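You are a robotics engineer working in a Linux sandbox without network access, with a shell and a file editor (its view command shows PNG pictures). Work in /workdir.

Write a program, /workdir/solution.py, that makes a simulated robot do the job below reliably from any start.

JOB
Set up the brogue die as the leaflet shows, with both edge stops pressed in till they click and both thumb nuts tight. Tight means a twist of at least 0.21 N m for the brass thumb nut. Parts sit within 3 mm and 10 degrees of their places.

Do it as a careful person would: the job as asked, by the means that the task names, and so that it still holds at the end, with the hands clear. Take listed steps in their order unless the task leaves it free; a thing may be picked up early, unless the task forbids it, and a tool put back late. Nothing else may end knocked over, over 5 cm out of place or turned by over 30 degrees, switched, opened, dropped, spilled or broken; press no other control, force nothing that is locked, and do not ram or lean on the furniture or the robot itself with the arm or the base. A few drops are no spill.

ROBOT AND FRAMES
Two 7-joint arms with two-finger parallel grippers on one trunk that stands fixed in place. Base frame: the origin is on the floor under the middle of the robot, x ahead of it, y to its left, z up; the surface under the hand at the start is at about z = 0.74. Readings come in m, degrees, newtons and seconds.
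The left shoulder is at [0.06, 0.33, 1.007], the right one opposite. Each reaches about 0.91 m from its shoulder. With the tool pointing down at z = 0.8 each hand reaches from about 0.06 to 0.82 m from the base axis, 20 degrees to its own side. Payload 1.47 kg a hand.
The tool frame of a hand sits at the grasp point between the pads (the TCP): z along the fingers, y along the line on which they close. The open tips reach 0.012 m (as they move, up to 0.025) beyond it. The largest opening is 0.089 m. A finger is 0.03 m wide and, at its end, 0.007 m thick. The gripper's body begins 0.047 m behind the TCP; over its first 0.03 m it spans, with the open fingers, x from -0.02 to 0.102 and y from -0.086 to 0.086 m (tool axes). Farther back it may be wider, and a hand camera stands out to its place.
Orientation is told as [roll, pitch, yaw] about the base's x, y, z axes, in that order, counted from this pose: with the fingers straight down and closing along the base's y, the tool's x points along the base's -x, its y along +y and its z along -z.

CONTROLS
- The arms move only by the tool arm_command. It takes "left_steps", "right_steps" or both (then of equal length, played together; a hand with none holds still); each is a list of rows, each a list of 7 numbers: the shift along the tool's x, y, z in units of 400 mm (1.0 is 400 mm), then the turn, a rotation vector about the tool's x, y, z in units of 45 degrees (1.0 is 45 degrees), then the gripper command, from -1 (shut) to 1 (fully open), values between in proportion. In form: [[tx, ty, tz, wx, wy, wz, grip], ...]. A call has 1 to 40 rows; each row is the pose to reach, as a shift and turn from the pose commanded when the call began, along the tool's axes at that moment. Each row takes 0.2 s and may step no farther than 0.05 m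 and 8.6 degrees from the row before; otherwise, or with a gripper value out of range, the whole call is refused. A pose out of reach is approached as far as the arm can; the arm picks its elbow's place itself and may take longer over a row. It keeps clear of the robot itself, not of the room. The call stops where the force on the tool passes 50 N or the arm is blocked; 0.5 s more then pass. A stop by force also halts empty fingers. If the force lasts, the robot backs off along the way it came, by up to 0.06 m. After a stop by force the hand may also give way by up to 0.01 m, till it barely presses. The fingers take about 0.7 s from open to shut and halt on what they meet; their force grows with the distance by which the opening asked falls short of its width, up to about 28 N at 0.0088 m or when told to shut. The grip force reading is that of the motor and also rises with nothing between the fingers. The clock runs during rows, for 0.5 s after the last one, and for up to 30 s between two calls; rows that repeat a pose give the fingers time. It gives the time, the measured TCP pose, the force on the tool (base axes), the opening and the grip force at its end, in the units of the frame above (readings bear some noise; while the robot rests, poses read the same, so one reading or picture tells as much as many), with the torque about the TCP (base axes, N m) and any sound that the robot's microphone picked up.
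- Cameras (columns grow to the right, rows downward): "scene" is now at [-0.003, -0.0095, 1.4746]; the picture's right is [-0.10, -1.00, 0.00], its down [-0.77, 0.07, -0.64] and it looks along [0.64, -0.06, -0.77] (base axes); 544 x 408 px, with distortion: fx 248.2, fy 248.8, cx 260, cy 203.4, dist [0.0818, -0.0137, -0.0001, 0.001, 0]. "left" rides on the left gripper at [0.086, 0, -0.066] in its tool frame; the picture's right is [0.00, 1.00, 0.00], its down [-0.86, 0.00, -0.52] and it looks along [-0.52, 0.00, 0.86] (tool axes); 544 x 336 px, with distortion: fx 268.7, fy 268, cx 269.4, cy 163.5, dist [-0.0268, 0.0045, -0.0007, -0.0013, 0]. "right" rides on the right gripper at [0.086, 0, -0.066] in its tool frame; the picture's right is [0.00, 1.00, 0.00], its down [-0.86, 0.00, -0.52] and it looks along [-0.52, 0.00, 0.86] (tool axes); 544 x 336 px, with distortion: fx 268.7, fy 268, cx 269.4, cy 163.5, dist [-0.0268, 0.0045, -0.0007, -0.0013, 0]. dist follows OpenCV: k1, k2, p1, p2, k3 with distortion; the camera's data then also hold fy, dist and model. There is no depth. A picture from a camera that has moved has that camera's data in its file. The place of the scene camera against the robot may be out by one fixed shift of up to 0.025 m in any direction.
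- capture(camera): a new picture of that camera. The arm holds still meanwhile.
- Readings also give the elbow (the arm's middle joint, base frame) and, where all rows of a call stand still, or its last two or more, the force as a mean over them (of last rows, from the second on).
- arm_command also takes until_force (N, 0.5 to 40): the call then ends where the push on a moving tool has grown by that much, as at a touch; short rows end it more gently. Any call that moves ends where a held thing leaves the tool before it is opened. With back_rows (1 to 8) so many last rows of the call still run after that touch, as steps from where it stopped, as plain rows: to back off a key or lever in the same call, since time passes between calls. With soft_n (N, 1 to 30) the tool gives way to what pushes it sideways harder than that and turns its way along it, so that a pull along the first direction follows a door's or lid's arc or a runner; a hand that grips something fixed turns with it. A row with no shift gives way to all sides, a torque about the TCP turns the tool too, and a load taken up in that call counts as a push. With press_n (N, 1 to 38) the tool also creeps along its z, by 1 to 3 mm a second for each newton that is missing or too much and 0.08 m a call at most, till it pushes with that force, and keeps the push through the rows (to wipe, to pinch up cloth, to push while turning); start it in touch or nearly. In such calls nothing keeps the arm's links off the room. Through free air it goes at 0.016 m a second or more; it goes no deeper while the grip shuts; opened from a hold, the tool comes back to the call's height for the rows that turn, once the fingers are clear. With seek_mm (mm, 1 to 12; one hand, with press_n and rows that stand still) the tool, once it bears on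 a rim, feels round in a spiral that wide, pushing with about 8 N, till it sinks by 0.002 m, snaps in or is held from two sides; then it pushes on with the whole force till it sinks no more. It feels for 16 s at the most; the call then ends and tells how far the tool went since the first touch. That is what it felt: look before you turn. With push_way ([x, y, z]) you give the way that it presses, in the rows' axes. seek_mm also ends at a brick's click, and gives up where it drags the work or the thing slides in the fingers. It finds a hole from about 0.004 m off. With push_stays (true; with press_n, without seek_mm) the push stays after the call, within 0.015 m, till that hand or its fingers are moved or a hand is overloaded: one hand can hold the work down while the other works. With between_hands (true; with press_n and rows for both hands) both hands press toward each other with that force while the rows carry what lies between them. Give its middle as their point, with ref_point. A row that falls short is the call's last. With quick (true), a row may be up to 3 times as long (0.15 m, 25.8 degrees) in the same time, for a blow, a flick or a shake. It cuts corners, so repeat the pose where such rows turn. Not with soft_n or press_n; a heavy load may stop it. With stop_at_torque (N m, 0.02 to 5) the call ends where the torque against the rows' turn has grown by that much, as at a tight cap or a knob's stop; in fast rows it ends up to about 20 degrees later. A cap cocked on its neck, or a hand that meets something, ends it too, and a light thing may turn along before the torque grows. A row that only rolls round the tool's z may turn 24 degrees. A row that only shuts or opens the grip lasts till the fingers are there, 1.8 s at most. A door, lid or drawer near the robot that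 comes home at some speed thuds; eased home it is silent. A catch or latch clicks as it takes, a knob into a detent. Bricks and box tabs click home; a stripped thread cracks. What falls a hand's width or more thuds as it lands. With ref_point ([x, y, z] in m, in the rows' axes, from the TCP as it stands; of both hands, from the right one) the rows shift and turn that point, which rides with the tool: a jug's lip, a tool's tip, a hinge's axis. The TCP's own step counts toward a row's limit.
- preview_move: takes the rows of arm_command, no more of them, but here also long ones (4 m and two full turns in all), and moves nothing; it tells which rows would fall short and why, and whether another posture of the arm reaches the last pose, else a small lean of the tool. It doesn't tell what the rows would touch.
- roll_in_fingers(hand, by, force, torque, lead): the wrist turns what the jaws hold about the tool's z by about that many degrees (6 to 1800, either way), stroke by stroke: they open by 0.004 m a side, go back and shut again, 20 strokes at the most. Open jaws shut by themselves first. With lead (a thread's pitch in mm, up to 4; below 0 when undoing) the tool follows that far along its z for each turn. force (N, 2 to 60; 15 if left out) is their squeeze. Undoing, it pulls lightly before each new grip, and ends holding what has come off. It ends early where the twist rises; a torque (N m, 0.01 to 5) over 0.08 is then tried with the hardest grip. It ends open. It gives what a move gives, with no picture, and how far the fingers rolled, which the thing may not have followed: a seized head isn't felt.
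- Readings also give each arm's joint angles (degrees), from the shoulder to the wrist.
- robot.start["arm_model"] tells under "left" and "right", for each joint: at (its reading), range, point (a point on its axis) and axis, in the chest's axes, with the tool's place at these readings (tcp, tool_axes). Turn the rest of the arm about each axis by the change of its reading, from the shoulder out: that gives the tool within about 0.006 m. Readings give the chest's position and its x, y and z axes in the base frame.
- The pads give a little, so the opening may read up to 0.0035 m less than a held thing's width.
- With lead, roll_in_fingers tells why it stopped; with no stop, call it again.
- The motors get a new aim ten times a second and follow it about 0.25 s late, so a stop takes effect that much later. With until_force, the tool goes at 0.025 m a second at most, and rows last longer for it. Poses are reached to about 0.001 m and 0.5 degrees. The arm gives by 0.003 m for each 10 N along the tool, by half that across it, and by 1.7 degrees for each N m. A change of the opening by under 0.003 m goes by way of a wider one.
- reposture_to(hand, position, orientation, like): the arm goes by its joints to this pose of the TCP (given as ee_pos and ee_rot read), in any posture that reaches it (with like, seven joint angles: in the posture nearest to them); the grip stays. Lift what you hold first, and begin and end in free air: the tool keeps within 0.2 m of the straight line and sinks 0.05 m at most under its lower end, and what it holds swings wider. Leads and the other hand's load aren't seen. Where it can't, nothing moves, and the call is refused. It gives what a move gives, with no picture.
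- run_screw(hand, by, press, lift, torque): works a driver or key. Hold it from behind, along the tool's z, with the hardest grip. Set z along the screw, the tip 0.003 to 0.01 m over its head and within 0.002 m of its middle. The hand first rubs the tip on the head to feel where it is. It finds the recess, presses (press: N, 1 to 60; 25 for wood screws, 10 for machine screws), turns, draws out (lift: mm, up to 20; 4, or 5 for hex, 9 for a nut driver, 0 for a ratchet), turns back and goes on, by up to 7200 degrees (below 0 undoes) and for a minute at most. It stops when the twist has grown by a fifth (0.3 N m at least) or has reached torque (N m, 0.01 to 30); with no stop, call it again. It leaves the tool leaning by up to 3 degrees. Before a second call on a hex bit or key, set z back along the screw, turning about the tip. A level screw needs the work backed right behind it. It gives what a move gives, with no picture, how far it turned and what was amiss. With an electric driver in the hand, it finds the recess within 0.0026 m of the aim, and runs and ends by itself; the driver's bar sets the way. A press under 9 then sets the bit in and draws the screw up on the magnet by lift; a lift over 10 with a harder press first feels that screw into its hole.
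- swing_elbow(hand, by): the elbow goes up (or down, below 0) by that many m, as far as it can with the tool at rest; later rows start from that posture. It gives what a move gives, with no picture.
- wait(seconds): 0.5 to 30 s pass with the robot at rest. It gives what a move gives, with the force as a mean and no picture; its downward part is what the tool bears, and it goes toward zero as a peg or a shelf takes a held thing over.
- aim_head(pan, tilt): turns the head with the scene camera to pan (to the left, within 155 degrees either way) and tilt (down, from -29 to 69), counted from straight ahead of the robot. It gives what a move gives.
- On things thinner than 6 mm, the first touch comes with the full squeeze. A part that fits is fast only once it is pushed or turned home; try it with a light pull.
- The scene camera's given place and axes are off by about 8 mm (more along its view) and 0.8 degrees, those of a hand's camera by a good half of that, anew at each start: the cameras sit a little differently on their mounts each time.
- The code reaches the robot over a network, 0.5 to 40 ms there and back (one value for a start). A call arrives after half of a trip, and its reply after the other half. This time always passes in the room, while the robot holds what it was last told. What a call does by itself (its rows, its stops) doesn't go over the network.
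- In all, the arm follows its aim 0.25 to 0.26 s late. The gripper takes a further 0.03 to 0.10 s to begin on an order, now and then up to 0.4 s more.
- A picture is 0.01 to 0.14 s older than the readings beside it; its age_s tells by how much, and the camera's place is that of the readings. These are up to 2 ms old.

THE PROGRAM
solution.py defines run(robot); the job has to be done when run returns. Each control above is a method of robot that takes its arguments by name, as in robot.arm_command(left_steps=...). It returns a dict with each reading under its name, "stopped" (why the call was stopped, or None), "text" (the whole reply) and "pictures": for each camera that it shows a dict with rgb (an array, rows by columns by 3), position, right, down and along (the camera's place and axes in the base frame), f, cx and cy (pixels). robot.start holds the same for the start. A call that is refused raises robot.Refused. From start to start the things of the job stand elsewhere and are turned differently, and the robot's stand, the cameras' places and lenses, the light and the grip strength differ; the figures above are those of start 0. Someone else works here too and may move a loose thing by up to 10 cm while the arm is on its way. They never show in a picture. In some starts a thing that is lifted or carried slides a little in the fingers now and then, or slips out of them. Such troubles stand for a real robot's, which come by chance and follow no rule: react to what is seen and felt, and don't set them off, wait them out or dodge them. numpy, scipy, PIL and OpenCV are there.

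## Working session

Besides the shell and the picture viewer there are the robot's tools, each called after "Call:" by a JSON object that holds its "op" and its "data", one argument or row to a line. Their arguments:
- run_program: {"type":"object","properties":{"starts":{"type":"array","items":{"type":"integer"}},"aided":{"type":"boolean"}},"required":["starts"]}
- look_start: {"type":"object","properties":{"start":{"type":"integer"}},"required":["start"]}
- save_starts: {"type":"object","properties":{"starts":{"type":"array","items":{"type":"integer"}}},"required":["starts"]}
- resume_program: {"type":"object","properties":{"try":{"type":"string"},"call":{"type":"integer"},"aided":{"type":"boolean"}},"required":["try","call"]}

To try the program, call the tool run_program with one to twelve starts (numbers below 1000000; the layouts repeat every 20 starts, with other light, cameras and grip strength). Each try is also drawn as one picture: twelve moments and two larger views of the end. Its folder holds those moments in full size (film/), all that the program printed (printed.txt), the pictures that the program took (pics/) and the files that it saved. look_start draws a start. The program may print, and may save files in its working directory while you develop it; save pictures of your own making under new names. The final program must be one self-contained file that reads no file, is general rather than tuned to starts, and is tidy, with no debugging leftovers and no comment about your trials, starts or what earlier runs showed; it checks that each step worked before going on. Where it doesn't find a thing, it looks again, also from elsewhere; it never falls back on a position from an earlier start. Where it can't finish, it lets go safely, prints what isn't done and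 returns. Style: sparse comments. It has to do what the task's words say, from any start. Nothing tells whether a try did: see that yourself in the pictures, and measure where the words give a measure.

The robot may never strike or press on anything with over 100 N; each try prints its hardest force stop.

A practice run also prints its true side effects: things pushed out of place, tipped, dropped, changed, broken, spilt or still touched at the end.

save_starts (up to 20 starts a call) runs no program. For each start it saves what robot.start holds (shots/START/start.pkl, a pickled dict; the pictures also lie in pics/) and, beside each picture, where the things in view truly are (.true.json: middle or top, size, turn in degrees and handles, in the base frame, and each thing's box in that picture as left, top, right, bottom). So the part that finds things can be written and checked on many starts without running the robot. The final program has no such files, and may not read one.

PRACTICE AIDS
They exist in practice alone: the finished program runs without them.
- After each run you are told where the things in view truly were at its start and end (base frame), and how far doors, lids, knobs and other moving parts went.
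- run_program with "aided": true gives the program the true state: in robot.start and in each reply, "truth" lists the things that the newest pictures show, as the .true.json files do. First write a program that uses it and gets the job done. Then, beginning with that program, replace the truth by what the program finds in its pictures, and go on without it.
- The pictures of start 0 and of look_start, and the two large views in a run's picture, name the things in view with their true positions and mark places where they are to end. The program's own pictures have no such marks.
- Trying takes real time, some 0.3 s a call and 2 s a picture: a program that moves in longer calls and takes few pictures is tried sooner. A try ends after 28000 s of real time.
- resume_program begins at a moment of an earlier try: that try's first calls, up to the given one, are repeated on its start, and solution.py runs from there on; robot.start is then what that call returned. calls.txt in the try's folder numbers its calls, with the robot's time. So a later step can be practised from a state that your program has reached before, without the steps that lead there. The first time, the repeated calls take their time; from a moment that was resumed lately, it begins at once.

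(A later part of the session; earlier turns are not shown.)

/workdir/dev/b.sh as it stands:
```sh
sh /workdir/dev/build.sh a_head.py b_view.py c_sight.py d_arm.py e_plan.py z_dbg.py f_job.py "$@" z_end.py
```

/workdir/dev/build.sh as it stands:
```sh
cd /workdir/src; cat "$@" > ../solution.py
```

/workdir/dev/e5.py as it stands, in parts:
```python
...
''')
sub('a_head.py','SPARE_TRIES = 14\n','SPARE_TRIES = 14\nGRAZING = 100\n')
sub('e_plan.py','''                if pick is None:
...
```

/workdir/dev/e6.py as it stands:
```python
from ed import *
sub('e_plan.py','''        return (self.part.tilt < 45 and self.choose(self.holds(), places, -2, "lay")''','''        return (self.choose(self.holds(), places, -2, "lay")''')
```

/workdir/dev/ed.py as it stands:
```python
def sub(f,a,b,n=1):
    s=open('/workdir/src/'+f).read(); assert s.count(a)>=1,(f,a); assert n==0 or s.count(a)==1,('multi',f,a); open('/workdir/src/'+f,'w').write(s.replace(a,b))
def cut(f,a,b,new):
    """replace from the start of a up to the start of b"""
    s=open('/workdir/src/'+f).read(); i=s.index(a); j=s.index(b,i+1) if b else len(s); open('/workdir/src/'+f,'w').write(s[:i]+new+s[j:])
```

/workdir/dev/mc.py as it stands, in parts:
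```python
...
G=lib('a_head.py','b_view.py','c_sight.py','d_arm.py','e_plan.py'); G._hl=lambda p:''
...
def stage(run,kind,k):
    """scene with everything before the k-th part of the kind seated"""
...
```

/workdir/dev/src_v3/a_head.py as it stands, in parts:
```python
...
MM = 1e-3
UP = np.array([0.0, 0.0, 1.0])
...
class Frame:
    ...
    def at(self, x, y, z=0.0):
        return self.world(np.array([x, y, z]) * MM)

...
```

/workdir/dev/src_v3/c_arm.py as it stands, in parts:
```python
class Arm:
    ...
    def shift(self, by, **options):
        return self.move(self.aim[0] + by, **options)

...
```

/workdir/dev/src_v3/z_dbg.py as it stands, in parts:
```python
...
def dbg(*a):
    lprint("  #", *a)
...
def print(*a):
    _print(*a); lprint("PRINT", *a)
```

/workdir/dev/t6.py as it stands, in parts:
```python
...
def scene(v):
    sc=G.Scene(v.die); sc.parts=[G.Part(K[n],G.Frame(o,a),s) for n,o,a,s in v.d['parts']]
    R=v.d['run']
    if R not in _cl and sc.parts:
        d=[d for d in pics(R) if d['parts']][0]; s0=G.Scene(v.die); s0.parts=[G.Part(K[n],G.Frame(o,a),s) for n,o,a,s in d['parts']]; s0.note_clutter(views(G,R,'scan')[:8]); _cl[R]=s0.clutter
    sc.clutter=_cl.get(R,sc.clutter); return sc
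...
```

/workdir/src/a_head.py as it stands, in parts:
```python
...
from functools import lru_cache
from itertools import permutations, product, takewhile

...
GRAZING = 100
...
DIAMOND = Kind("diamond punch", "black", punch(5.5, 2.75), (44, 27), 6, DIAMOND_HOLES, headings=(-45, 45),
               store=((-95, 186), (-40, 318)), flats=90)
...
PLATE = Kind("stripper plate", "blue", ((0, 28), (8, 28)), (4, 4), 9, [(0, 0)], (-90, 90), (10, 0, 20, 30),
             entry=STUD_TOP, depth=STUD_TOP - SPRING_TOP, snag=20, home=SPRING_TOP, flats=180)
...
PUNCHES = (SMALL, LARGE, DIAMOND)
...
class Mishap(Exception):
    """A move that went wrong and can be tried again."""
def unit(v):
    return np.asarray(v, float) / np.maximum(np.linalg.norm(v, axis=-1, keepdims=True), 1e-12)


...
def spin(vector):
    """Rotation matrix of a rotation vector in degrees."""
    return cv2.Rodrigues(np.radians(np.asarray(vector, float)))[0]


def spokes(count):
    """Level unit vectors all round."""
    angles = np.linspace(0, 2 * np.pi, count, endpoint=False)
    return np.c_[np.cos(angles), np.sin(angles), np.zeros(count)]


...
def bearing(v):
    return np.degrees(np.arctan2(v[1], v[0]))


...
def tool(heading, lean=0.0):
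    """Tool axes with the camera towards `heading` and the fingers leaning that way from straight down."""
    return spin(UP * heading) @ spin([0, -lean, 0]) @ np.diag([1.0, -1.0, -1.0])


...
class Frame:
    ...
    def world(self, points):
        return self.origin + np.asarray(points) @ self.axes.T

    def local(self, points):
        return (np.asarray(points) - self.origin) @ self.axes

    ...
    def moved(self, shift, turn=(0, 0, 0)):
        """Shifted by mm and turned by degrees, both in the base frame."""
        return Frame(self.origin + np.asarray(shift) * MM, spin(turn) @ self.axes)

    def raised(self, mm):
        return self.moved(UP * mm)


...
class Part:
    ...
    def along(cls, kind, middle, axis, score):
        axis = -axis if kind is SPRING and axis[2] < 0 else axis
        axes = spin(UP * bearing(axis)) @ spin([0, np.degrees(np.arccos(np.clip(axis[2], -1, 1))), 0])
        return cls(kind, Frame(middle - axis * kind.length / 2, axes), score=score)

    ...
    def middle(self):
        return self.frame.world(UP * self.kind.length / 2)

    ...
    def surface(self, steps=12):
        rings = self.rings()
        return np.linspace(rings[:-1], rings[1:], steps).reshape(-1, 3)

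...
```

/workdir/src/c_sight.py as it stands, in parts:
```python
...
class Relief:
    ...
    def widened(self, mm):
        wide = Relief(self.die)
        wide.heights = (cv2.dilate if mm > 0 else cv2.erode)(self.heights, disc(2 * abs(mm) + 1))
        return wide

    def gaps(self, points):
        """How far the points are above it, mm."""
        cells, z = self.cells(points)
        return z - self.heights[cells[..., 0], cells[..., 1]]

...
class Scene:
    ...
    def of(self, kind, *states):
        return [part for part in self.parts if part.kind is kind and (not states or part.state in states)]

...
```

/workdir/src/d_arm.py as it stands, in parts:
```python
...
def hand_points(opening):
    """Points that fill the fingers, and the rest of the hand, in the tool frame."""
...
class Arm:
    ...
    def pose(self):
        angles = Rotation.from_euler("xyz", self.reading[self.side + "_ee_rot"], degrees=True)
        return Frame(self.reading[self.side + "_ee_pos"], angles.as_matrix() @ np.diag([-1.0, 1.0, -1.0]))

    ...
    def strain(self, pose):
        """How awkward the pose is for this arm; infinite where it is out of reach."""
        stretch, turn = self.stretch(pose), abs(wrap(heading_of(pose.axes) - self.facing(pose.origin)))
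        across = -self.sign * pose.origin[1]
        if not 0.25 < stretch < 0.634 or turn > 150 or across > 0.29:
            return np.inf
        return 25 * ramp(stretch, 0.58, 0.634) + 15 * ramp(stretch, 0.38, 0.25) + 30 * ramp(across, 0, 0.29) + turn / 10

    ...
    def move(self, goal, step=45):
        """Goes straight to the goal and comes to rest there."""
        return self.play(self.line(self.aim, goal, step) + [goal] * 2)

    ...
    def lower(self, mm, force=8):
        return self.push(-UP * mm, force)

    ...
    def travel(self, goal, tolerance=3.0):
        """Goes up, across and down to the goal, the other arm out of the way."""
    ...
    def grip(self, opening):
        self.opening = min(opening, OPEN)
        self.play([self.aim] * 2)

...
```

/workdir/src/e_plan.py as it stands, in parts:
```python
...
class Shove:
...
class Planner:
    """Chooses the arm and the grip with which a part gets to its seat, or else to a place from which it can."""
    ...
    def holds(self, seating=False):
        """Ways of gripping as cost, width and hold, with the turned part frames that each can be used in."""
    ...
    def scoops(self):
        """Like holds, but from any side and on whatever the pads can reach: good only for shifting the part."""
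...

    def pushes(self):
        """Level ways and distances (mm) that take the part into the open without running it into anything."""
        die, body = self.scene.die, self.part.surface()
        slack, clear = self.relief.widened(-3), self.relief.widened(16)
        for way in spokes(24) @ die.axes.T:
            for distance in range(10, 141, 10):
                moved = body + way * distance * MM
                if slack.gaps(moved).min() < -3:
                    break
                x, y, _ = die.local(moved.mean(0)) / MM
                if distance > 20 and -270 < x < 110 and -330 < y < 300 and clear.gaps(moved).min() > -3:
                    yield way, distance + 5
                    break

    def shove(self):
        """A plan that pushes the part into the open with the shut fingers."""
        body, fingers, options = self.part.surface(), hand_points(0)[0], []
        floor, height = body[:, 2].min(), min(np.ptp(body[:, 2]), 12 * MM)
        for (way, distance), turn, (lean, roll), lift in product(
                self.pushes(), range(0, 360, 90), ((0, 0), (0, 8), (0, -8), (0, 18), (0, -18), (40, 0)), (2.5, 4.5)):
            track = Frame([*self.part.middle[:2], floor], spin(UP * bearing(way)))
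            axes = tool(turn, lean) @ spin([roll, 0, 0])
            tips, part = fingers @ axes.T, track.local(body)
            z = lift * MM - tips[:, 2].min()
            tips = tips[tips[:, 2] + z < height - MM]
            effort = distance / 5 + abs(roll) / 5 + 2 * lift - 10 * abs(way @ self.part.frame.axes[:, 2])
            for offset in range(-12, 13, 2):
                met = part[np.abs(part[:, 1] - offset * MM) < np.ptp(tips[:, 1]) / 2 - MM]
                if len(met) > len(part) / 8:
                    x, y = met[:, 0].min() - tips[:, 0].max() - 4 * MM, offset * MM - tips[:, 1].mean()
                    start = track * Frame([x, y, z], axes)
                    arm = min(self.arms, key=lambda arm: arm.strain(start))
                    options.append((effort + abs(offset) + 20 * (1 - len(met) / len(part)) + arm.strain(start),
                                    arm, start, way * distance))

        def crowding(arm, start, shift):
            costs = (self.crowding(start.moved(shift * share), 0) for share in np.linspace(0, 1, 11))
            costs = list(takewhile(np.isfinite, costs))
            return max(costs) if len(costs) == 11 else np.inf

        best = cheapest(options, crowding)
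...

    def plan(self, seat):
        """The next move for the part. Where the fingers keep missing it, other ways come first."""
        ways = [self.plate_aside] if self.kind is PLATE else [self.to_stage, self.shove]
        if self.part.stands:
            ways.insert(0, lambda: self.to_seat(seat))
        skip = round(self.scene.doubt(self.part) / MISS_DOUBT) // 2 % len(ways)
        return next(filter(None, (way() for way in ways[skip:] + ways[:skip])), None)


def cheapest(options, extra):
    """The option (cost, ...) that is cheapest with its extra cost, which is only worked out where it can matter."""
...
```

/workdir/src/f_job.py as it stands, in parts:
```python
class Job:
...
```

```bash
cd /workdir/dev; cat > e7.py <<'EOF'
from ed import *
cut('e_plan.py','    def pushes(self):','    def plan(','''    def pushes(self):
        """Cost and shift (mm) of level pushes to, or part of the way to, where the part can be gripped."""
        die, body, slack = self.scene.die, self.part.surface(), self.relief.widened(-3)
        grips = [(frames[0] * hold, width) for cost, width, hold, frames in [*self.holds(), *self.scoops()] if cost < 22]
        for way in spokes(24) @ die.axes.T:
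            for distance in range(10, 141, 10):
                x, y, _ = die.local(self.part.middle + way * distance * MM) / MM
                if slack.gaps(body + way * distance * MM).min() < -3:
                    break
                if distance > 20 and x < 110 and y < 300 and any(
                        self.crowding(pose.moved(way * distance), width + 14 * MM) < GRAZING for pose, width in grips):
                    cost = distance / 5 - 10 * abs(way @ self.part.frame.axes[:, 2])
                    yield from ((cost + 80 * (1 - share), way * (share * distance + 6)) for share in (1, 0.6, 0.3))
                    break

    def behind(self, way):
        """Cost and pose of shut fingers that stand behind the part, to push it that way."""
        body = self.part.surface()
        track = Frame([*self.part.middle[:2], body[:, 2].min()], spin(UP * bearing(way)))
        body, poses = track.local(body), []
        for turn, (lean, roll), lift in product(range(0, 360, 90), ((0, 0), (0, 8), (0, -8), (15, 0), (40, 0), (55, 0)),
                                                (2, 4.5)):
            axes = tool(turn, lean) @ spin([roll, 0, 0])
            tips = hand_points(0)[0] @ axes.T
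            z = lift * MM - tips[:, 2].min()
            tips = tips[tips[:, 2] + z < min(body[:, 2].max() - 2 * MM, 10 * MM)]
            for offset in range(-12, 13, 2):
                met = body[np.abs(body[:, 1] - offset * MM) < np.ptp(tips[:, 1]) / 2 - 0.5 * MM]
                if len(met) > len(body) / 10:
                    x, y = met[:, 0].min() - tips[:, 0].max() - 4 * MM, offset * MM - tips[:, 1].mean()
                    poses.append((lean / 10 + 2 * lift + abs(offset) + 30 * (1 - len(met) / len(body)),
                                  track * Frame([x, y, z], axes)))
        return poses

    def shove(self):
        """A plan that pushes the part out of a corner."""
        def crowding(arm, start, shift):
            costs = (self.crowding(start.moved(shift * share), 0) for share in np.linspace(0, 1, 11))
            costs = list(takewhile(np.isfinite, costs))
            return max(costs) / 4 if len(costs) == 11 else np.inf

        best = cheapest([(effort + cost + arm.strain(start), arm, start, shift) for effort, shift in self.pushes()
                         for (cost, start), arm in product(self.behind(shift), self.arms)], crowding)
        return best and Shove(*best[1:], self.part)

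''')
EOF
python e7.py; cat > t19.py <<'EOF'
from t16 import *
def seq(kind,x,y,d,z=-22):
    sc,p,seat=stage('016_start21',kind,1); p.frame=G.Part.along(kind,sc.die.at(x,y,z)+G.UP*kind.thickness/2,sc.die.axes@G.spin(G.UP*d)[:,0],1).frame; p.state='loose'
    out=[]; t0=time.time()
    for _ in range(4):
        plan=G.Planner(sc,A,p).plan(seat)
        if isinstance(plan,G.Shove):
            out.append('%s>%s'%(((plan.shift@sc.die.axes).round()[:2]).tolist(),(sc.die.axes.T@plan.start.axes[:,2]).round(1).tolist())); p.frame=p.frame.moved(plan.shift-4*G.unit(plan.shift))
        else: out.append(plan and plan.purpose); break
    print(kind.name[:3],x,y,d,*out,'%.0fs'%(time.time()-t0),flush=True)
for kind in (G.SMALL,G.LARGE,G.DIAMOND):
    r=kind.thickness*500+.1
    for x,y,d in ((27,135+r,0),(0,147,180),(0,135+r,0),(-10,135+r,180),(-30,135+r,0),(5,160-r,180),(-25,160-r,0),(-60,160-r,0)): seq(kind,x,y,d)
EOF
python t19.py
```

```text
sma 27 139.35 0 None 8s
sma 0 147 180 None 5s
sma 0 139.35 0 None 9s
sma -10 139.35 180 None 10s
sma -30 139.35 0 shift 4s
sma 5 155.65 180 [18.0, 0.0]>[0.3, 0.0, -1.0] [-26.0, -7.0]>[0.0, -0.1, -1.0] [24.0, 0.0]>[0.3, 0.0, -1.0] None 43s
sma -25 155.65 0 [48.0, 0.0]>[0.3, 0.0, -1.0] [-26.0, -7.0]>[0.0, -0.1, -1.0] [21.0, 0.0]>[0.3, 0.0, -1.0] None 38s
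sma -60 155.65 0 [-36.0, 0.0]>[0.3, -0.0, -1.0] shift 11s
lar 27 140.85 0 None 9s
lar 0 147 180 [24.0, 0.0]>[0.3, 0.0, -1.0] [18.0, 0.0]>[0.6, 0.0, -0.8] None 26s
lar 0 140.85 0 [27.0, 0.0]>[0.3, 0.0, -1.0] None 18s
lar -10 140.85 180 [27.0, 0.0]>[0.0, -0.1, -1.0] None 18s
lar -30 140.85 0 shift 3s
lar 5 154.15 180 [21.0, 0.0]>[0.3, 0.0, -1.0] [15.0, 0.0]>[0.6, 0.0, -0.8] shift 20s
lar -25 154.15 0 [48.0, 0.0]>[-0.0, -0.1, -1.0] [15.0, 0.0]>[0.6, 0.0, -0.8] shift 19s
lar -60 154.15 0 [-36.0, 0.0]>[0.3, -0.0, -1.0] shift 11s
dia 27 140.6 0 [18.0, 0.0]>[0.8, 0.0, -0.6] shift 11s
dia 0 147 180 [66.0, 0.0]>[-0.0, -0.8, -0.6] lay 7s
dia 0 140.6 0 [48.0, 0.0]>[0.8, 0.0, -0.6] shift 11s
dia -10 140.6 180 [27.0, 0.0]>[0.3, 0.0, -1.0] [21.0, 0.0]>[0.8, 0.0, -0.6] shift 21s
dia -30 140.6 0 shift 3s
dia 5 154.4 180 [56.0, 0.0]>[-0.0, -0.8, -0.6] lay 9s
dia -25 154.4 0 [76.0, 0.0]>[-0.0, -0.8, -0.6] shift 10s
dia -60 154.4 0 [-66.0, 0.0]>[0.3, -0.0, -1.0] lay 10s
```

```bash
cd /workdir/dev; cat > e8.py <<'EOF'
from ed import *
sub('e_plan.py','''                if distance > 20 and x < 110 and y < 300 and any(
                        self.crowding(pose.moved(way * distance), width + 14 * MM) < GRAZING for pose, width in grips):
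''','''                if distance > 20 and x < 110 and y < 300 and any(
                        self.crowding(pose.moved(way * distance), width, width + 12 * MM) < GRAZING for pose, width in grips):
''')
sub('e_plan.py','''        for turn, (lean, roll), lift in product(range(0, 360, 90), ((0, 0), (0, 8), (0, -8), (15, 0), (40, 0), (55, 0)),
                                                (2, 4.5)):
''','''        slants = (0, 0), (15, 0), (40, 0), (55, 0), (0, 8), (0, -8), (0, 27), (0, -27)
        for turn, (lean, roll), lift in product(range(0, 360, 90), slants, (1.2, 4)):
''')
sub('e_plan.py','for offset in range(-12, 13, 2):','for offset in np.arange(-12, 12.1, 1.5):')
sub('e_plan.py','lean / 10 + 2 * lift','(lean + abs(roll)) / 10 + 2 * lift')
cut('e_plan.py','        def crowding(arm, start, shift):','        best = cheapest([(effort','''        def crowding(arm, start, shift):
            fingers, rest = (start.world(points) for points in hand_points(0))
            for step in np.linspace(0, 1, 15)[:, None] * shift * MM:
                if self.relief.gaps(fingers + step).min() < 0.3 or self.roomy.gaps(rest + step).min() < 0:
                    return np.inf
            return 15 * (self.tight.gaps(fingers).min() < 0.3)

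''')
sub('a_head.py','import permutations, product, takewhile','import permutations, product')
EOF
python e8.py; python t19.py
```

```text
sma 27 139.35 0 [-27.0, 0.0]>[-0.0, -0.1, -1.0] [24.0, 0.0]>[0.3, 0.0, -1.0] [-27.0, 0.0]>[-0.0, -0.1, -1.0] [24.0, 0.0]>[-0.0, -0.1, -1.0] 47s
sma 0 147 180 [24.0, 0.0]>[-0.0, -0.1, -1.0] [18.0, 0.0]>[0.6, 0.0, -0.8] shift 19s
sma 0 139.35 0 [24.0, 0.0]>[-0.0, -0.1, -1.0] [-27.0, 0.0]>[-0.0, -0.1, -1.0] [27.0, 0.0]>[0.0, 0.0, -1.0] [-27.0, 0.0]>[-0.0, -0.1, -1.0] 47s
sma -10 139.35 180 [27.0, 0.0]>[0.3, 0.0, -1.0] [-24.0, 0.0]>[-0.0, -0.1, -1.0] [-18.0, 0.0]>[-0.0, -0.1, -1.0] shift 37s
sma -30 139.35 0 shift 3s
sma 5 155.65 180 [30.0, 0.0]>[0.6, 0.0, -0.8] shift 12s
sma -25 155.65 0 [-106.0, 0.0]>[0.6, -0.0, -0.8] lay 12s
sma -60 155.65 0 [-66.0, 0.0]>[0.3, -0.0, -1.0] lay 12s
lar 27 140.85 0 None 13s
lar 0 147 180 [42.0, 0.0]>[0.6, 0.0, -0.8] shift 10s
lar 0 140.85 0 [27.0, 0.0]>[0.3, 0.0, -1.0] [18.0, 0.0]>[0.6, 0.0, -0.8] shift 25s
lar -10 140.85 180 [48.0, 0.0]>[0.3, 0.0, -1.0] None 23s
lar -30 140.85 0 shift 4s
lar 5 154.15 180 [36.0, 0.0]>[0.6, 0.0, -0.8] shift 13s
lar -25 154.15 0 [48.0, 0.0]>[0.3, 0.0, -1.0] [24.0, 0.0]>[0.6, 0.0, -0.8] shift 23s
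lar -60 154.15 0 [-36.0, 0.0]>[0.3, -0.0, -1.0] shift 13s
dia 27 140.6 0 [46.0, 0.0]>[0.0, -0.5, -0.9] lay 10s
dia 0 147 180 [66.0, 0.0]>[0.0, -0.5, -0.9] lay 7s
dia 0 140.6 0 [76.0, 0.0]>[0.0, -0.5, -0.9] lay 9s
dia -10 140.6 180 [76.0, 0.0]>[0.0, -0.5, -0.9] lay 11s
dia -30 140.6 0 shift 4s
dia 5 154.4 180 [56.0, 0.0]>[-0.0, -0.8, -0.6] lay 11s
dia -25 154.4 0 [76.0, 0.0]>[0.8, 0.0, -0.6] shift 11s
dia -60 154.4 0 [-86.0, 0.0]>[0.3, -0.0, -1.0] store 10s
```

```bash
cd /workdir/src; cat > x_hard.py <<'EOF'


_put = Job.put
_state = {}
def _careless_put(self, plan):
    kind, arm, die = plan.part.kind, plan.arm, self.scene.die
    rng = _state.setdefault("rng", np.random.default_rng(int(die.origin[0] * 1e7)))
    turn = _state.setdefault(kind.name, int(rng.integers(len(kind.seats))))
    if plan.purpose != "seat" or len(self.scene.of(kind, "seated")) != turn:
        return _put(self, plan)
    _state[kind.name] = -1
    u = rng.uniform
    axes = plan.target.axes @ plan.hold.axes
    if kind in PUNCHES:
        where = (u(-45, -20), 148, -8) if rng.random() < 0.6 else (u(-80, -70), u(-60, 100), -8)
        axes = tool(die.yaw, 35 + rng.choice([-25, 20]))
        if kind is DIAMOND: where = (u(-45, -20), 149, -4)
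    elif kind is PLATE:
        where = (u(-70, -10), u(-20, 20), 56)
    else:
        where = (u(-15, 15), u(-70, 70), 50)
        axes = axes @ spin([0, rng.choice([-25, 20]), 0])
    foot = die.at(*where)
    arm.travel(Frame(foot - axes @ arm.load, axes).raised(30))
    arm.lower(30, 4)
    dbg("LET GO", kind.name, np.round(where))
    load, arm.load = arm.load, None
    arm.grip(plan.width + 20 * MM)
    arm.move(arm.aim.raised(40))
    arm.grip(0)
    arm.load = load
    raise Mishap("let go for practice")
Job.put = _careless_put
EOF
sh ../dev/b.sh x_hard.py; cd ..; python -c "import solution" ; rm -f log.txt
```

```text
(no output)
```

Call:
{"op": "run_program", "data": {
  "starts": [22,25,26],
  "aided": true
}}

```text
start 22: the program ran to its end; ended at 2577 s after 1116 calls; force stops 0; side effects: none; picture: runs/020_start22/film.png
truly, at the start (base frame, m): large punch middle [0.54, 0.244, 0.778], turned -90.0 degrees; large punch middle [0.595, 0.2, 0.778], turned -90.0 degrees; large punch middle [0.65, 0.288, 0.778], turned -90.0 degrees; large punch middle [0.65, 0.156, 0.778], turned -90.0 degrees; small punch middle [0.54, 0.288, 0.778], turned -90.0 degrees; small punch middle [0.54, 0.2, 0.778], turned -90.0 degrees; small punch middle [0.595, 0.244, 0.778], turned -90.0 degrees; small punch middle [0.595, 0.156, 0.778], turned -90.0 degrees; small punch middle [0.65, 0.244, 0.778], turned -90.0 degrees; small punch middle [0.65, 0.2, 0.778], turned -90.0 degrees; diamond punch middle [0.54, 0.156, 0.778], turned -90.0 degrees; diamond punch middle [0.595, 0.288, 0.778], turned -90.0 degrees; blue stripper plate middle [0.515, -0.03, 0.768], turned -90.0 degrees; red rubber spring middle [0.722, 0.003, 0.768],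 turned -29.0 degrees; red rubber spring middle [0.473, -0.308, 0.768], turned 30.0 degrees; brass thumb nut middle [0.559, -0.375, 0.762], turned -126.0 degrees
truly, at the end (base frame, m): large punch middle [0.635, 0.036, 0.786], turned -102.0 degrees; large punch middle [0.635, -0.008, 0.786], turned -76.0 degrees; small punch middle [0.648, 0.014, 0.786], turned -136.0 degrees; small punch middle [0.621, 0.014, 0.786], turned 10.0 degrees; small punch middle [0.621, -0.03, 0.786], turned -131.0 degrees; diamond punch middle [0.635, 0.058, 0.786], turned -45.0 degrees; blue stripper plate middle [0.635, -0.03, 0.808], turned -90.0 degrees; brass thumb nut middle [0.634, -0.146, 0.82], turned -144.0 degrees; yellow edge stop middle [0.672, 0.036, 0.792], turned -111.0 degrees; brass thumb nut middle [0.635, 0.086, 0.82], turned 6.0 degrees; black heel top piece middle [0.507, -0.457, 0.759], turned 0.0 degrees; orange heel lift middle [0.503, -0.538, 0.758], turned 0.0 degrees; left-foot cork filler middle [0.613, -0.457, 0.757], turned 0.0 degrees; cream heel lift middle [0.583, -0.538, 0.758], turned 0.0 degrees; left-foot parts board middle [0.625, -0.557, 0.747], turned -90.0 degrees; red heel lift middle [0.668, -0.538, 0.758], turned 0.0 degrees
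small punch: let go for practice; looking again
small punch: something is in the fingers' way; looking again
large punch: let go for practice; looking again
large punch: it did not go in; looking again
large punch: it slipped out of the fingers; looking again
large punch: it did not go in; looking again
large punch: it did not go in; looking again
diamond punch: let go for practice; looking again
diamond punch: the fingers did not shut on it; looking again
diamond punch: the arm did not get there; looking again
edge stop: let go for practice; looking again
edge stop: something is in the fingers' way; looking again
spring: let go for practice; looking again
stripper plate: let go for practice; looking again
stripper plate: it is no longer where it was; looking again
thumb nut: let go for practice; looking again
The die is set up: punches in, edge stops clicked, plate on its springs, thumb nuts tight.

start 25: the program ran to its end; ended at 2004 s after 766 calls; force stops 0; side effects: none; picture: runs/020_start25/film.png
truly, at the start (base frame, m): large punch middle [0.54, 0.244, 0.778], turned -90.0 degrees; large punch middle [0.595, 0.2, 0.778], turned -90.0 degrees; large punch middle [0.65, 0.288, 0.778], turned -90.0 degrees; large punch middle [0.65, 0.156, 0.778], turned -90.0 degrees; small punch middle [0.54, 0.288, 0.778], turned -90.0 degrees; small punch middle [0.54, 0.2, 0.778], turned -90.0 degrees; small punch middle [0.595, 0.244, 0.778], turned -90.0 degrees; small punch middle [0.595, 0.156, 0.778], turned -90.0 degrees; small punch middle [0.65, 0.244, 0.778], turned -90.0 degrees; small punch middle [0.65, 0.2, 0.778], turned -90.0 degrees; diamond punch middle [0.54, 0.156, 0.778], turned -90.0 degrees; diamond punch middle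 [0.595, 0.288, 0.778], turned -90.0 degrees; blue stripper plate middle [0.515, -0.03, 0.768], turned -90.0 degrees; red rubber spring middle [0.713, -0.274, 0.768], turned 153.0 degrees; red rubber spring middle [0.496, -0.189, 0.768], turned -78.0 degrees; brass thumb nut middle [0.757, -0.151, 0.762], turned 91.0 degrees
truly, at the end (base frame, m): large punch middle [0.635, 0.036, 0.786], turned -91.0 degrees; large punch middle [0.634, -0.008, 0.786], turned -79.0 degrees; small punch middle [0.648, -0.03, 0.786], turned -11.0 degrees; small punch middle [0.648, 0.015, 0.786], turned -101.0 degrees; small punch middle [0.622, 0.014, 0.786], turned -89.0 degrees; small punch middle [0.622, -0.029, 0.786], turned -79.0 degrees; diamond punch middle [0.635, 0.058, 0.786], turned -45.0 degrees; blue stripper plate middle [0.635, -0.029, 0.808], turned -90.0 degrees; brass thumb nut middle [0.634, -0.146, 0.82], turned 63.0 degrees; yellow edge stop middle [0.672, 0.036, 0.792], turned 102.0 degrees; brass thumb nut middle [0.635, 0.086, 0.82], turned -48.0 degrees; black heel top piece middle [0.508, -0.457, 0.759], turned 0.0 degrees; orange heel lift middle [0.503, -0.538, 0.758], turned 0.0 degrees; left-foot cork filler middle [0.614, -0.456, 0.757], turned 0.0 degrees; cream heel lift middle [0.583, -0.538, 0.758], turned 0.0 degrees; left-foot parts board middle [0.625, -0.556, 0.747], turned -90.0 degrees
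small punch: let go for practice; looking again
large punch: let go for practice; looking again
diamond punch: let go for practice; looking again
edge stop: let go for practice; looking again
spring: let go for practice; looking again
stripper plate: let go for practice; looking again
stripper plate: it is no longer where it was; looking again
thumb nut: let go for practice; looking again
The die is set up: punches in, edge stops clicked, plate on its springs, thumb nuts tight.

start 26: the program ran to its end; ended at 410 s after 172 calls; force stops 0; side effects: none; picture: runs/020_start26/film.png
truly, at the start (base frame, m): large punch middle [0.59, 0.244, 0.778], turned -90.0 degrees; large punch middle [0.645, 0.2, 0.778], turned -90.0 degrees; large punch middle [0.7, 0.288, 0.778], turned -90.0 degrees; large punch middle [0.7, 0.156, 0.778], turned -90.0 degrees; small punch middle [0.59, 0.288, 0.778], turned -90.0 degrees; small punch middle [0.59, 0.2, 0.778], turned -90.0 degrees; small punch middle [0.645, 0.244, 0.778], turned -90.0 degrees; small punch middle [0.645, 0.156, 0.778], turned -90.0 degrees; small punch middle [0.7, 0.244, 0.778], turned -90.0 degrees; small punch middle [0.7, 0.2, 0.778], turned -90.0 degrees; diamond punch middle [0.59, 0.156, 0.778], turned -90.0 degrees; diamond punch middle [0.645, 0.288, 0.778], turned -90.0 degrees; blue stripper plate middle [0.565, -0.03, 0.768], turned -90.0 degrees; red rubber spring middle [0.491, -0.116, 0.754], turned 43.0 degrees; red rubber spring middle [0.494, -0.363, 0.754], turned 140.0 degrees; brass thumb nut middle [0.771, -0.237, 0.762], turned -2.0 degrees
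truly, at the end (base frame, m): large punch middle [0.59, 0.244, 0.778], turned -90.0 degrees; large punch middle [0.645, 0.2, 0.778], turned -90.0 degrees; large punch middle [0.7, 0.288, 0.778], turned -90.0 degrees; large punch middle [0.7, 0.156, 0.778], turned -90.0 degrees; small punch middle [0.709, 0.111, 0.758], turned -93.0 degrees; small punch middle [0.698, -0.074, 0.786], turned -135.0 degrees; small punch middle [0.645, 0.244, 0.778], turned -90.0 degrees; small punch middle [0.645, 0.156, 0.778], turned -90.0 degrees; small punch middle [0.7, 0.244, 0.778], turned -90.0 degrees; small punch middle [0.7, 0.2, 0.778], turned -90.0 degrees; diamond punch middle [0.59, 0.156, 0.778], turned -90.0 degrees; diamond punch middle [0.645, 0.288, 0.778], turned -90.0 degrees; blue stripper plate middle [0.436, -0.03, 0.744], turned -90.0 degrees; red rubber spring middle [0.491, -0.116, 0.754], turned 43.0 degrees; red rubber spring middle [0.494, -0.363, 0.754], turned 140.0 degrees; brass thumb nut middle [0.771, -0.237, 0.762], turned -2.0 degrees
small punch: let go for practice; looking again
Stopped: a small punch lies where it cannot be gripped. Not done: small punch, large punch, diamond punch, edge stop, spring, stripper plate, thumb nut, tightening the thumb nuts.
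```

```bash
cd /workdir/dev; cat > ev.sh <<'EOF'
# events after each let go / slip
awk '/LET GO|slipped/{f=1} f&&/# (LET GO|PART|plan|shove|press)|PRINT|Trace/{print NR": "$0} /# sees .*\] 0\.[3-9]|snap/{if(f&&0)f=0}' /workdir/runs/$1/log.txt | grep -vE "stored\]|let go for" | sed -E 's/ +# / /; s/ cost [0-9]+//; s/\.[0-9]([],])/\1/g; s/ +/ /g; s/; looking again//; s/ [0-9]+ True//; s/ open [0-9.]+//' | awk '/plan seat/{if(prev~/PART|PRINT/)print; prev=$0; next} {print; prev=$0}' | cut -c1-130
EOF
sh ev.sh 020_start22; echo; sh ev.sh 020_start25; echo; sh ev.sh 020_start26
```

```text
227: LET GO small punch [-43. 148. -8.]
242: PART small[-74,149,-17.8 tilt90 dir175 s0.92 loose] (-13, 44)
243: plan shift left h75 l45 -> h70 l45 [-250. 160. -36.]
248: PRINT small punch: something is in the fingers' way
264: plan lay right h90 l-14 -> h90 l-14 [-250. -0. -36.]
292: PART small[-74,149,-17.8 tilt90 dir175 s0.81 loose] (-13, 44)
293: plan shift left h-90 l25 -> h70 l25 [-250. 80. -28.]
310: PART small[-248,83,-23.5 tilt90 dir-26 s0.51 loose] (-13, 44)
311: plan store left h-26 l-14 -> h-0 l76 [-95. 230. -14.]
417: LET GO large punch [-36. 148. -8.]
430: PART large[-4,147,-16.2 tilt90 dir-1 s0.88 loose] (0, 66)
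431: shove left h-0 l0 [-48. 156. 7.] [76. -0. 0.]
443: PART large[68,149,-16.2 tilt90 dir-0 s0.84 loose] (0, 66)
444: plan lay left h-0 l15 -> h-70 l15 [-258. 23. -22.]
461: PART large[-249,-0,-22.0 tilt90 dir114 s0.55 loose] (0, 66)
462: plan store right h114 l-14 -> h30 l76 [-95. 274. -14.]
477: PRINT large punch: it did not go in
488: PART large[-257,5,-22.0 tilt90 dir107 s0.46 loose] (0, 66)
491: plan store left h-73 l70 -> h-30 l-20 [-40. 230. -14.]
498: PRINT large punch: it slipped out of the fingers
511: PART large[-268,-25,-22.0 tilt90 dir74 s0.60 loose] (0, 66)
512: plan store right h74 l-14 -> h30 l76 [-95. 274. -14.]
528: PRINT large punch: it did not go in
539: PART large[-267,-27,-22.0 tilt90 dir77 s0.46 loose] (0, 66)
540: plan store right h77 l-14 -> h30 l76 [-95. 274. -14.]
556: PRINT large punch: it did not go in
610: PART large[-261,-10,-22.0 tilt90 dir-107 s0.38 loose] (0, 66)
611: plan store left h-107 l-14 -> h-60 l76 [-95. 274. -14.]
675: LET GO diamond punch [-33. 149. -4.]
687: PART diamond[-68,148,-16.5 tilt90 dir180 s0.72 loose] (0, 88)
688: plan shift left h60 l0 -> h-70 l0 [-250. -0. -28.]
695: PRINT diamond punch: the fingers did not shut on it
701: PART diamond[-59,152,-16.5 tilt90 dir-178 s0.49 loose] (0, 88)
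702: shove left h-0 l15 [-20. 151. 7.] [-36. 0. 0.]
717: PART diamond[-89,153,-16.5 tilt90 dir178 s0.66 loose] (0, 88)
718: plan shift left h-90 l0 -> h-70 l0 [-250. 80. -28.]
733: PART diamond[-250,78,-22.2 tilt90 dir-161 s0.57 loose] (0, 88)
734: plan store left h19 l70 -> h-0 l-20 [-95. 186. -14.]
749: PRINT diamond punch: the arm did not get there
799: PART diamond[-249,78,-22.2 tilt90 dir-160 s0.42 loose] (0, 88)
802: plan store left h20 l60 -> h-0 l-30 [-95. 186. -14.]
848: LET GO edge stop [ 12. -21. 50.]
865: PART edge[83,4,-15.5 tilt90 dir25 s0.89 loose] (37, 66)
866: plan shift right h45 l25 -> h-70 l25 [-250. -0. -28.]
870: PRINT edge stop: something is in the fingers' way
876: PART edge[83,4,-15.5 tilt90 dir25 s0.77 loose] (37, 66)
877: plan shift right h45 l25 -> h-70 l25 [-250. -0. -28.]
895: PART edge[-240,-12,-21.2 tilt90 dir-72 s0.83 loose] (37, 66)
896: plan store right h-72 l-14 -> h-0 l76 [ 45. -228. -10.]
953: PART spring[-161,-278,-8.0 tilt0 dir0 s0.96 loose] (0, -115)
954: plan seat right h105 l35 -> h-0 l35 [ -0. -115. 51.]
981: PART spring[87,33,-8.0 tilt0 dir0 s0.94 loose] (0, 115)
982: plan seat left h-30 l25 -> h-0 l25 [ 0. 115. 51.]
992: LET GO spring [ 3. -20. 50.]
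1012: PART spring[110,-46,-11.5 tilt90 dir108 s0.99 loose] (0, 115)
1013: plan shift right h45 l25 -> h-70 l25 [-250. -0. -28.]
1033: PART spring[-249,-8,-17.2 tilt90 dir172 s0.95 loose] (0, 115)
1035: plan lay right h172 l-14 -> h-30 l76 [-250. -0. -28.] 10 False
1036: plan lay right h172 l-20 -> h30 l70 [-90. -0. -22.]
1053: PART spring[-90,-0,-8.0 tilt0 dir0 s0.97 loose] (0, 115)
1054: plan seat right h30 l35 -> h75 l35 [ 0. 115. 51.]
1082: PART stripper[-249,0,-32.0 tilt0 dir-88 s1.00 loose] (0, 0)
1083: plan seat right h90 l10 -> h90 l10 [ 0. 0. 51.]
1092: LET GO stripper plate [-45. 2. 56.]
1104: PART stripper[-56,2,-6.1 tilt27 dir180 s1.00 loose] (0, 0)
1105: plan lay right h90 l-20 -> h90 l-20 [-250. -0. -36.]
1110: PRINT stripper plate: it is no longer where it was
1117: PART stripper[-56,2,-6.0 tilt27 dir180 s1.00 loose] (0, 0)
1118: plan lay right h90 l-30 -> h90 l-30 [-250. -0. -36.]
1134: PART stripper[-248,0,-32.4 tilt0 dir-155 s1.00 loose] (0, 0)
1135: plan seat right h90 l0 -> h90 l0 [ 0. 0. 51.]
1160: PART thumb[-76,-344,-12.5 tilt10 dir20 s0.84 loose] (0, -115)
1161: plan lay right h20 l-14 -> h-0 l-4 [ -90. -320. -22.]
1178: PART thumb[-88,-322,-12.7 tilt9 dir6 s0.84 loose] (0, -115)
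1179: plan seat right h-8 l16 -> h15 l25 [ -0. -115. 51.]
1205: PART thumb[-139,-163,-14.0 tilt0 dir0 s0.84 loose] (0, 115)
1206: plan seat right h105 l25 -> h30 l25 [ 0. 115. 51.]
1216: LET GO thumb nut [15. -7. 50.]
1232: PART thumb[15,-6,44.0 tilt0 dir0 s0.86 loose] (0, 115)
1233: plan seat right h30 l25 -> h30 l25 [ 0. 115. 51.]
1328: PRINT The die is set up: punches in, edge stops clicked, plate on its springs, thumb nuts tight.

129: LET GO small punch [-76. 80. -8.]
142: PART small[-55,78,-7.7 tilt63 dir-0 s0.78 loose] (13, -44)
143: plan store left h-0 l15 -> h0 l78 [-95. 230. -14.]
302: LET GO large punch [-71. 32. -8.]
322: PART large[-59,69,-16.3 tilt90 dir158 s0.92 loose] (0, 22)
323: plan store left h-22 l45 -> h60 l-45 [-95. 274. -14.]
403: LET GO diamond punch [-35. 149. -4.]
415: PART diamond[-0,149,-16.5 tilt90 dir-1 s0.61 loose] (0, 88)
416: shove left h0 l0 [-44. 155. 7.] [56. 0. 0.]
427: PART diamond[51,149,-16.5 tilt90 dir0 s0.71 loose] (0, 88)
428: plan shift left h0 l25 -> h70 l25 [-210. 80. -36.]
445: PART diamond[-216,65,-30.5 tilt90 dir70 s0.53 loose] (0, 88)
446: plan store left h70 l-14 -> h0 l76 [-95. 186. -14.]
468: PART diamond[-92,192,10.5 tilt0 dir0 s0.45 loose] (0, 88)
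469: plan seat left h-90 l35 -> h-45 l35 [ 0. 88. 0.]
496: LET GO edge stop [ 9. -11. 50.]
513: PART edge[108,-32,-15.5 tilt90 dir169 s0.94 loose] (37, 66)
514: plan lay right h-11 l30 -> h-70 l30 [-201. -105. -30.]
532: PART edge[-209,-81,-29.5 tilt90 dir110 s0.98 loose] (37, 66)
533: plan store right h110 l-20 -> h0 l70 [ 45. -228. -10.]
584: PART spring[78,-244,-8.0 tilt0 dir0 s0.98 loose] (0, -115)
585: plan seat right h0 l35 -> h0 l35 [ -0. -115. 51.]
608: PART spring[-139,-158,-8.0 tilt0 dir0 s0.97 loose] (0, 115)
609: plan seat right h-60 l35 -> h75 l35 [ 0. 115. 51.]
618: LET GO spring [ 7. 63. 50.]
634: PART spring[27,50,10.5 tilt90 dir138 s0.86 loose] (0, 115)
635: plan shift left h-45 l0 -> h-70 l0 [-210. 80. -36.]
652: PART spring[-215,88,-25.5 tilt90 dir113 s0.98 loose] (0, 115)
653: plan lay left h113 l-20 -> h30 l70 [-210. 80. -36.]
672: PART spring[-210,79,-22.0 tilt0 dir0 s0.97 loose] (0, 115)
673: plan seat left h-120 l35 -> h0 l35 [ 0. 115. 51.]
698: PART stripper[-119,-0,-7.6 tilt0 dir58 s1.00 loose] (0, 0)
699: plan seat right h90 l10 -> h90 l10 [ 0. 0. 51.]
708: LET GO stripper plate [-48. -19. 56.]
720: PART stripper[-50,-18,-3.9 tilt31 dir-180 s1.00 loose] (0, 0)
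721: plan lay right h90 l-20 -> h90 l-20 [-250. -160. -36.]
725: PRINT stripper plate: it is no longer where it was
731: PART stripper[-50,-18,-4.0 tilt31 dir-180 s1.00 loose] (0, 0)
732: plan lay right h90 l-20 -> h90 l-20 [-250. -160. -36.]
752: PART stripper[-249,-160,-31.7 tilt0 dir-1 s1.00 loose] (0, 0)
753: plan seat right h90 l10 -> h90 l10 [ 0. 0. 51.]
779: PART thumb[121,-121,-14.0 tilt0 dir0 s0.88 loose] (0, -115)
780: plan seat right h0 l35 -> h15 l35 [ -0. -115. 51.]
790: LET GO thumb nut [ 0. -1. 50.]
802: PART thumb[-1,-2,44.0 tilt0 dir0 s0.85 loose] (0, -115)
803: plan seat right h30 l25 -> h15 l25 [ -0. -115. 51.]
826: PART thumb[-216,4,-28.0 tilt0 dir0 s0.88 loose] (0, 115)
827: plan seat right h120 l25 -> h30 l25 [ 0. 115. 51.]
924: PRINT The die is set up: punches in, edge stops clicked, plate on its springs, thumb nuts tight.

151: LET GO small punch [-27. 148. -8.]
163: PART small[4,146,-17.8 tilt90 dir-0 s0.80 loose] (13, 0)
164: shove left h-0 l15 [-35. 150. 7.] [24. -0. 0.]
176: PART small[8,145,-17.8 tilt90 dir0 s0.73 loose] (13, 0)
177: shove left h-0 l15 [-31. 150. 7.] [21. -0. 0.]
189: PART small[11,144,-17.8 tilt90 dir-1 s0.60 loose] (13, 0)
190: shove left h-0 l40 [-23. 150. 10.] [21. -0. 0.]
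202: PART small[20,142,-17.8 tilt90 dir173 s0.57 loose] (13, 0)
203: shove left h-0 l40 [-15. 150. 10.] [18. -0. 0.]
215: PART small[28,140,-17.8 tilt90 dir172 s0.47 loose] (13, 0)
224: plan lay right h90 l0 -> h90 l0 [-250. -0. -36.]
248: PART small[27,140,-17.8 tilt90 dir174 s0.48 loose] (13, 0)
249: PRINT Stopped: a small punch lies where it cannot be gripped. Not done: small punch, large punch, diamond punch, edge stop, s
```

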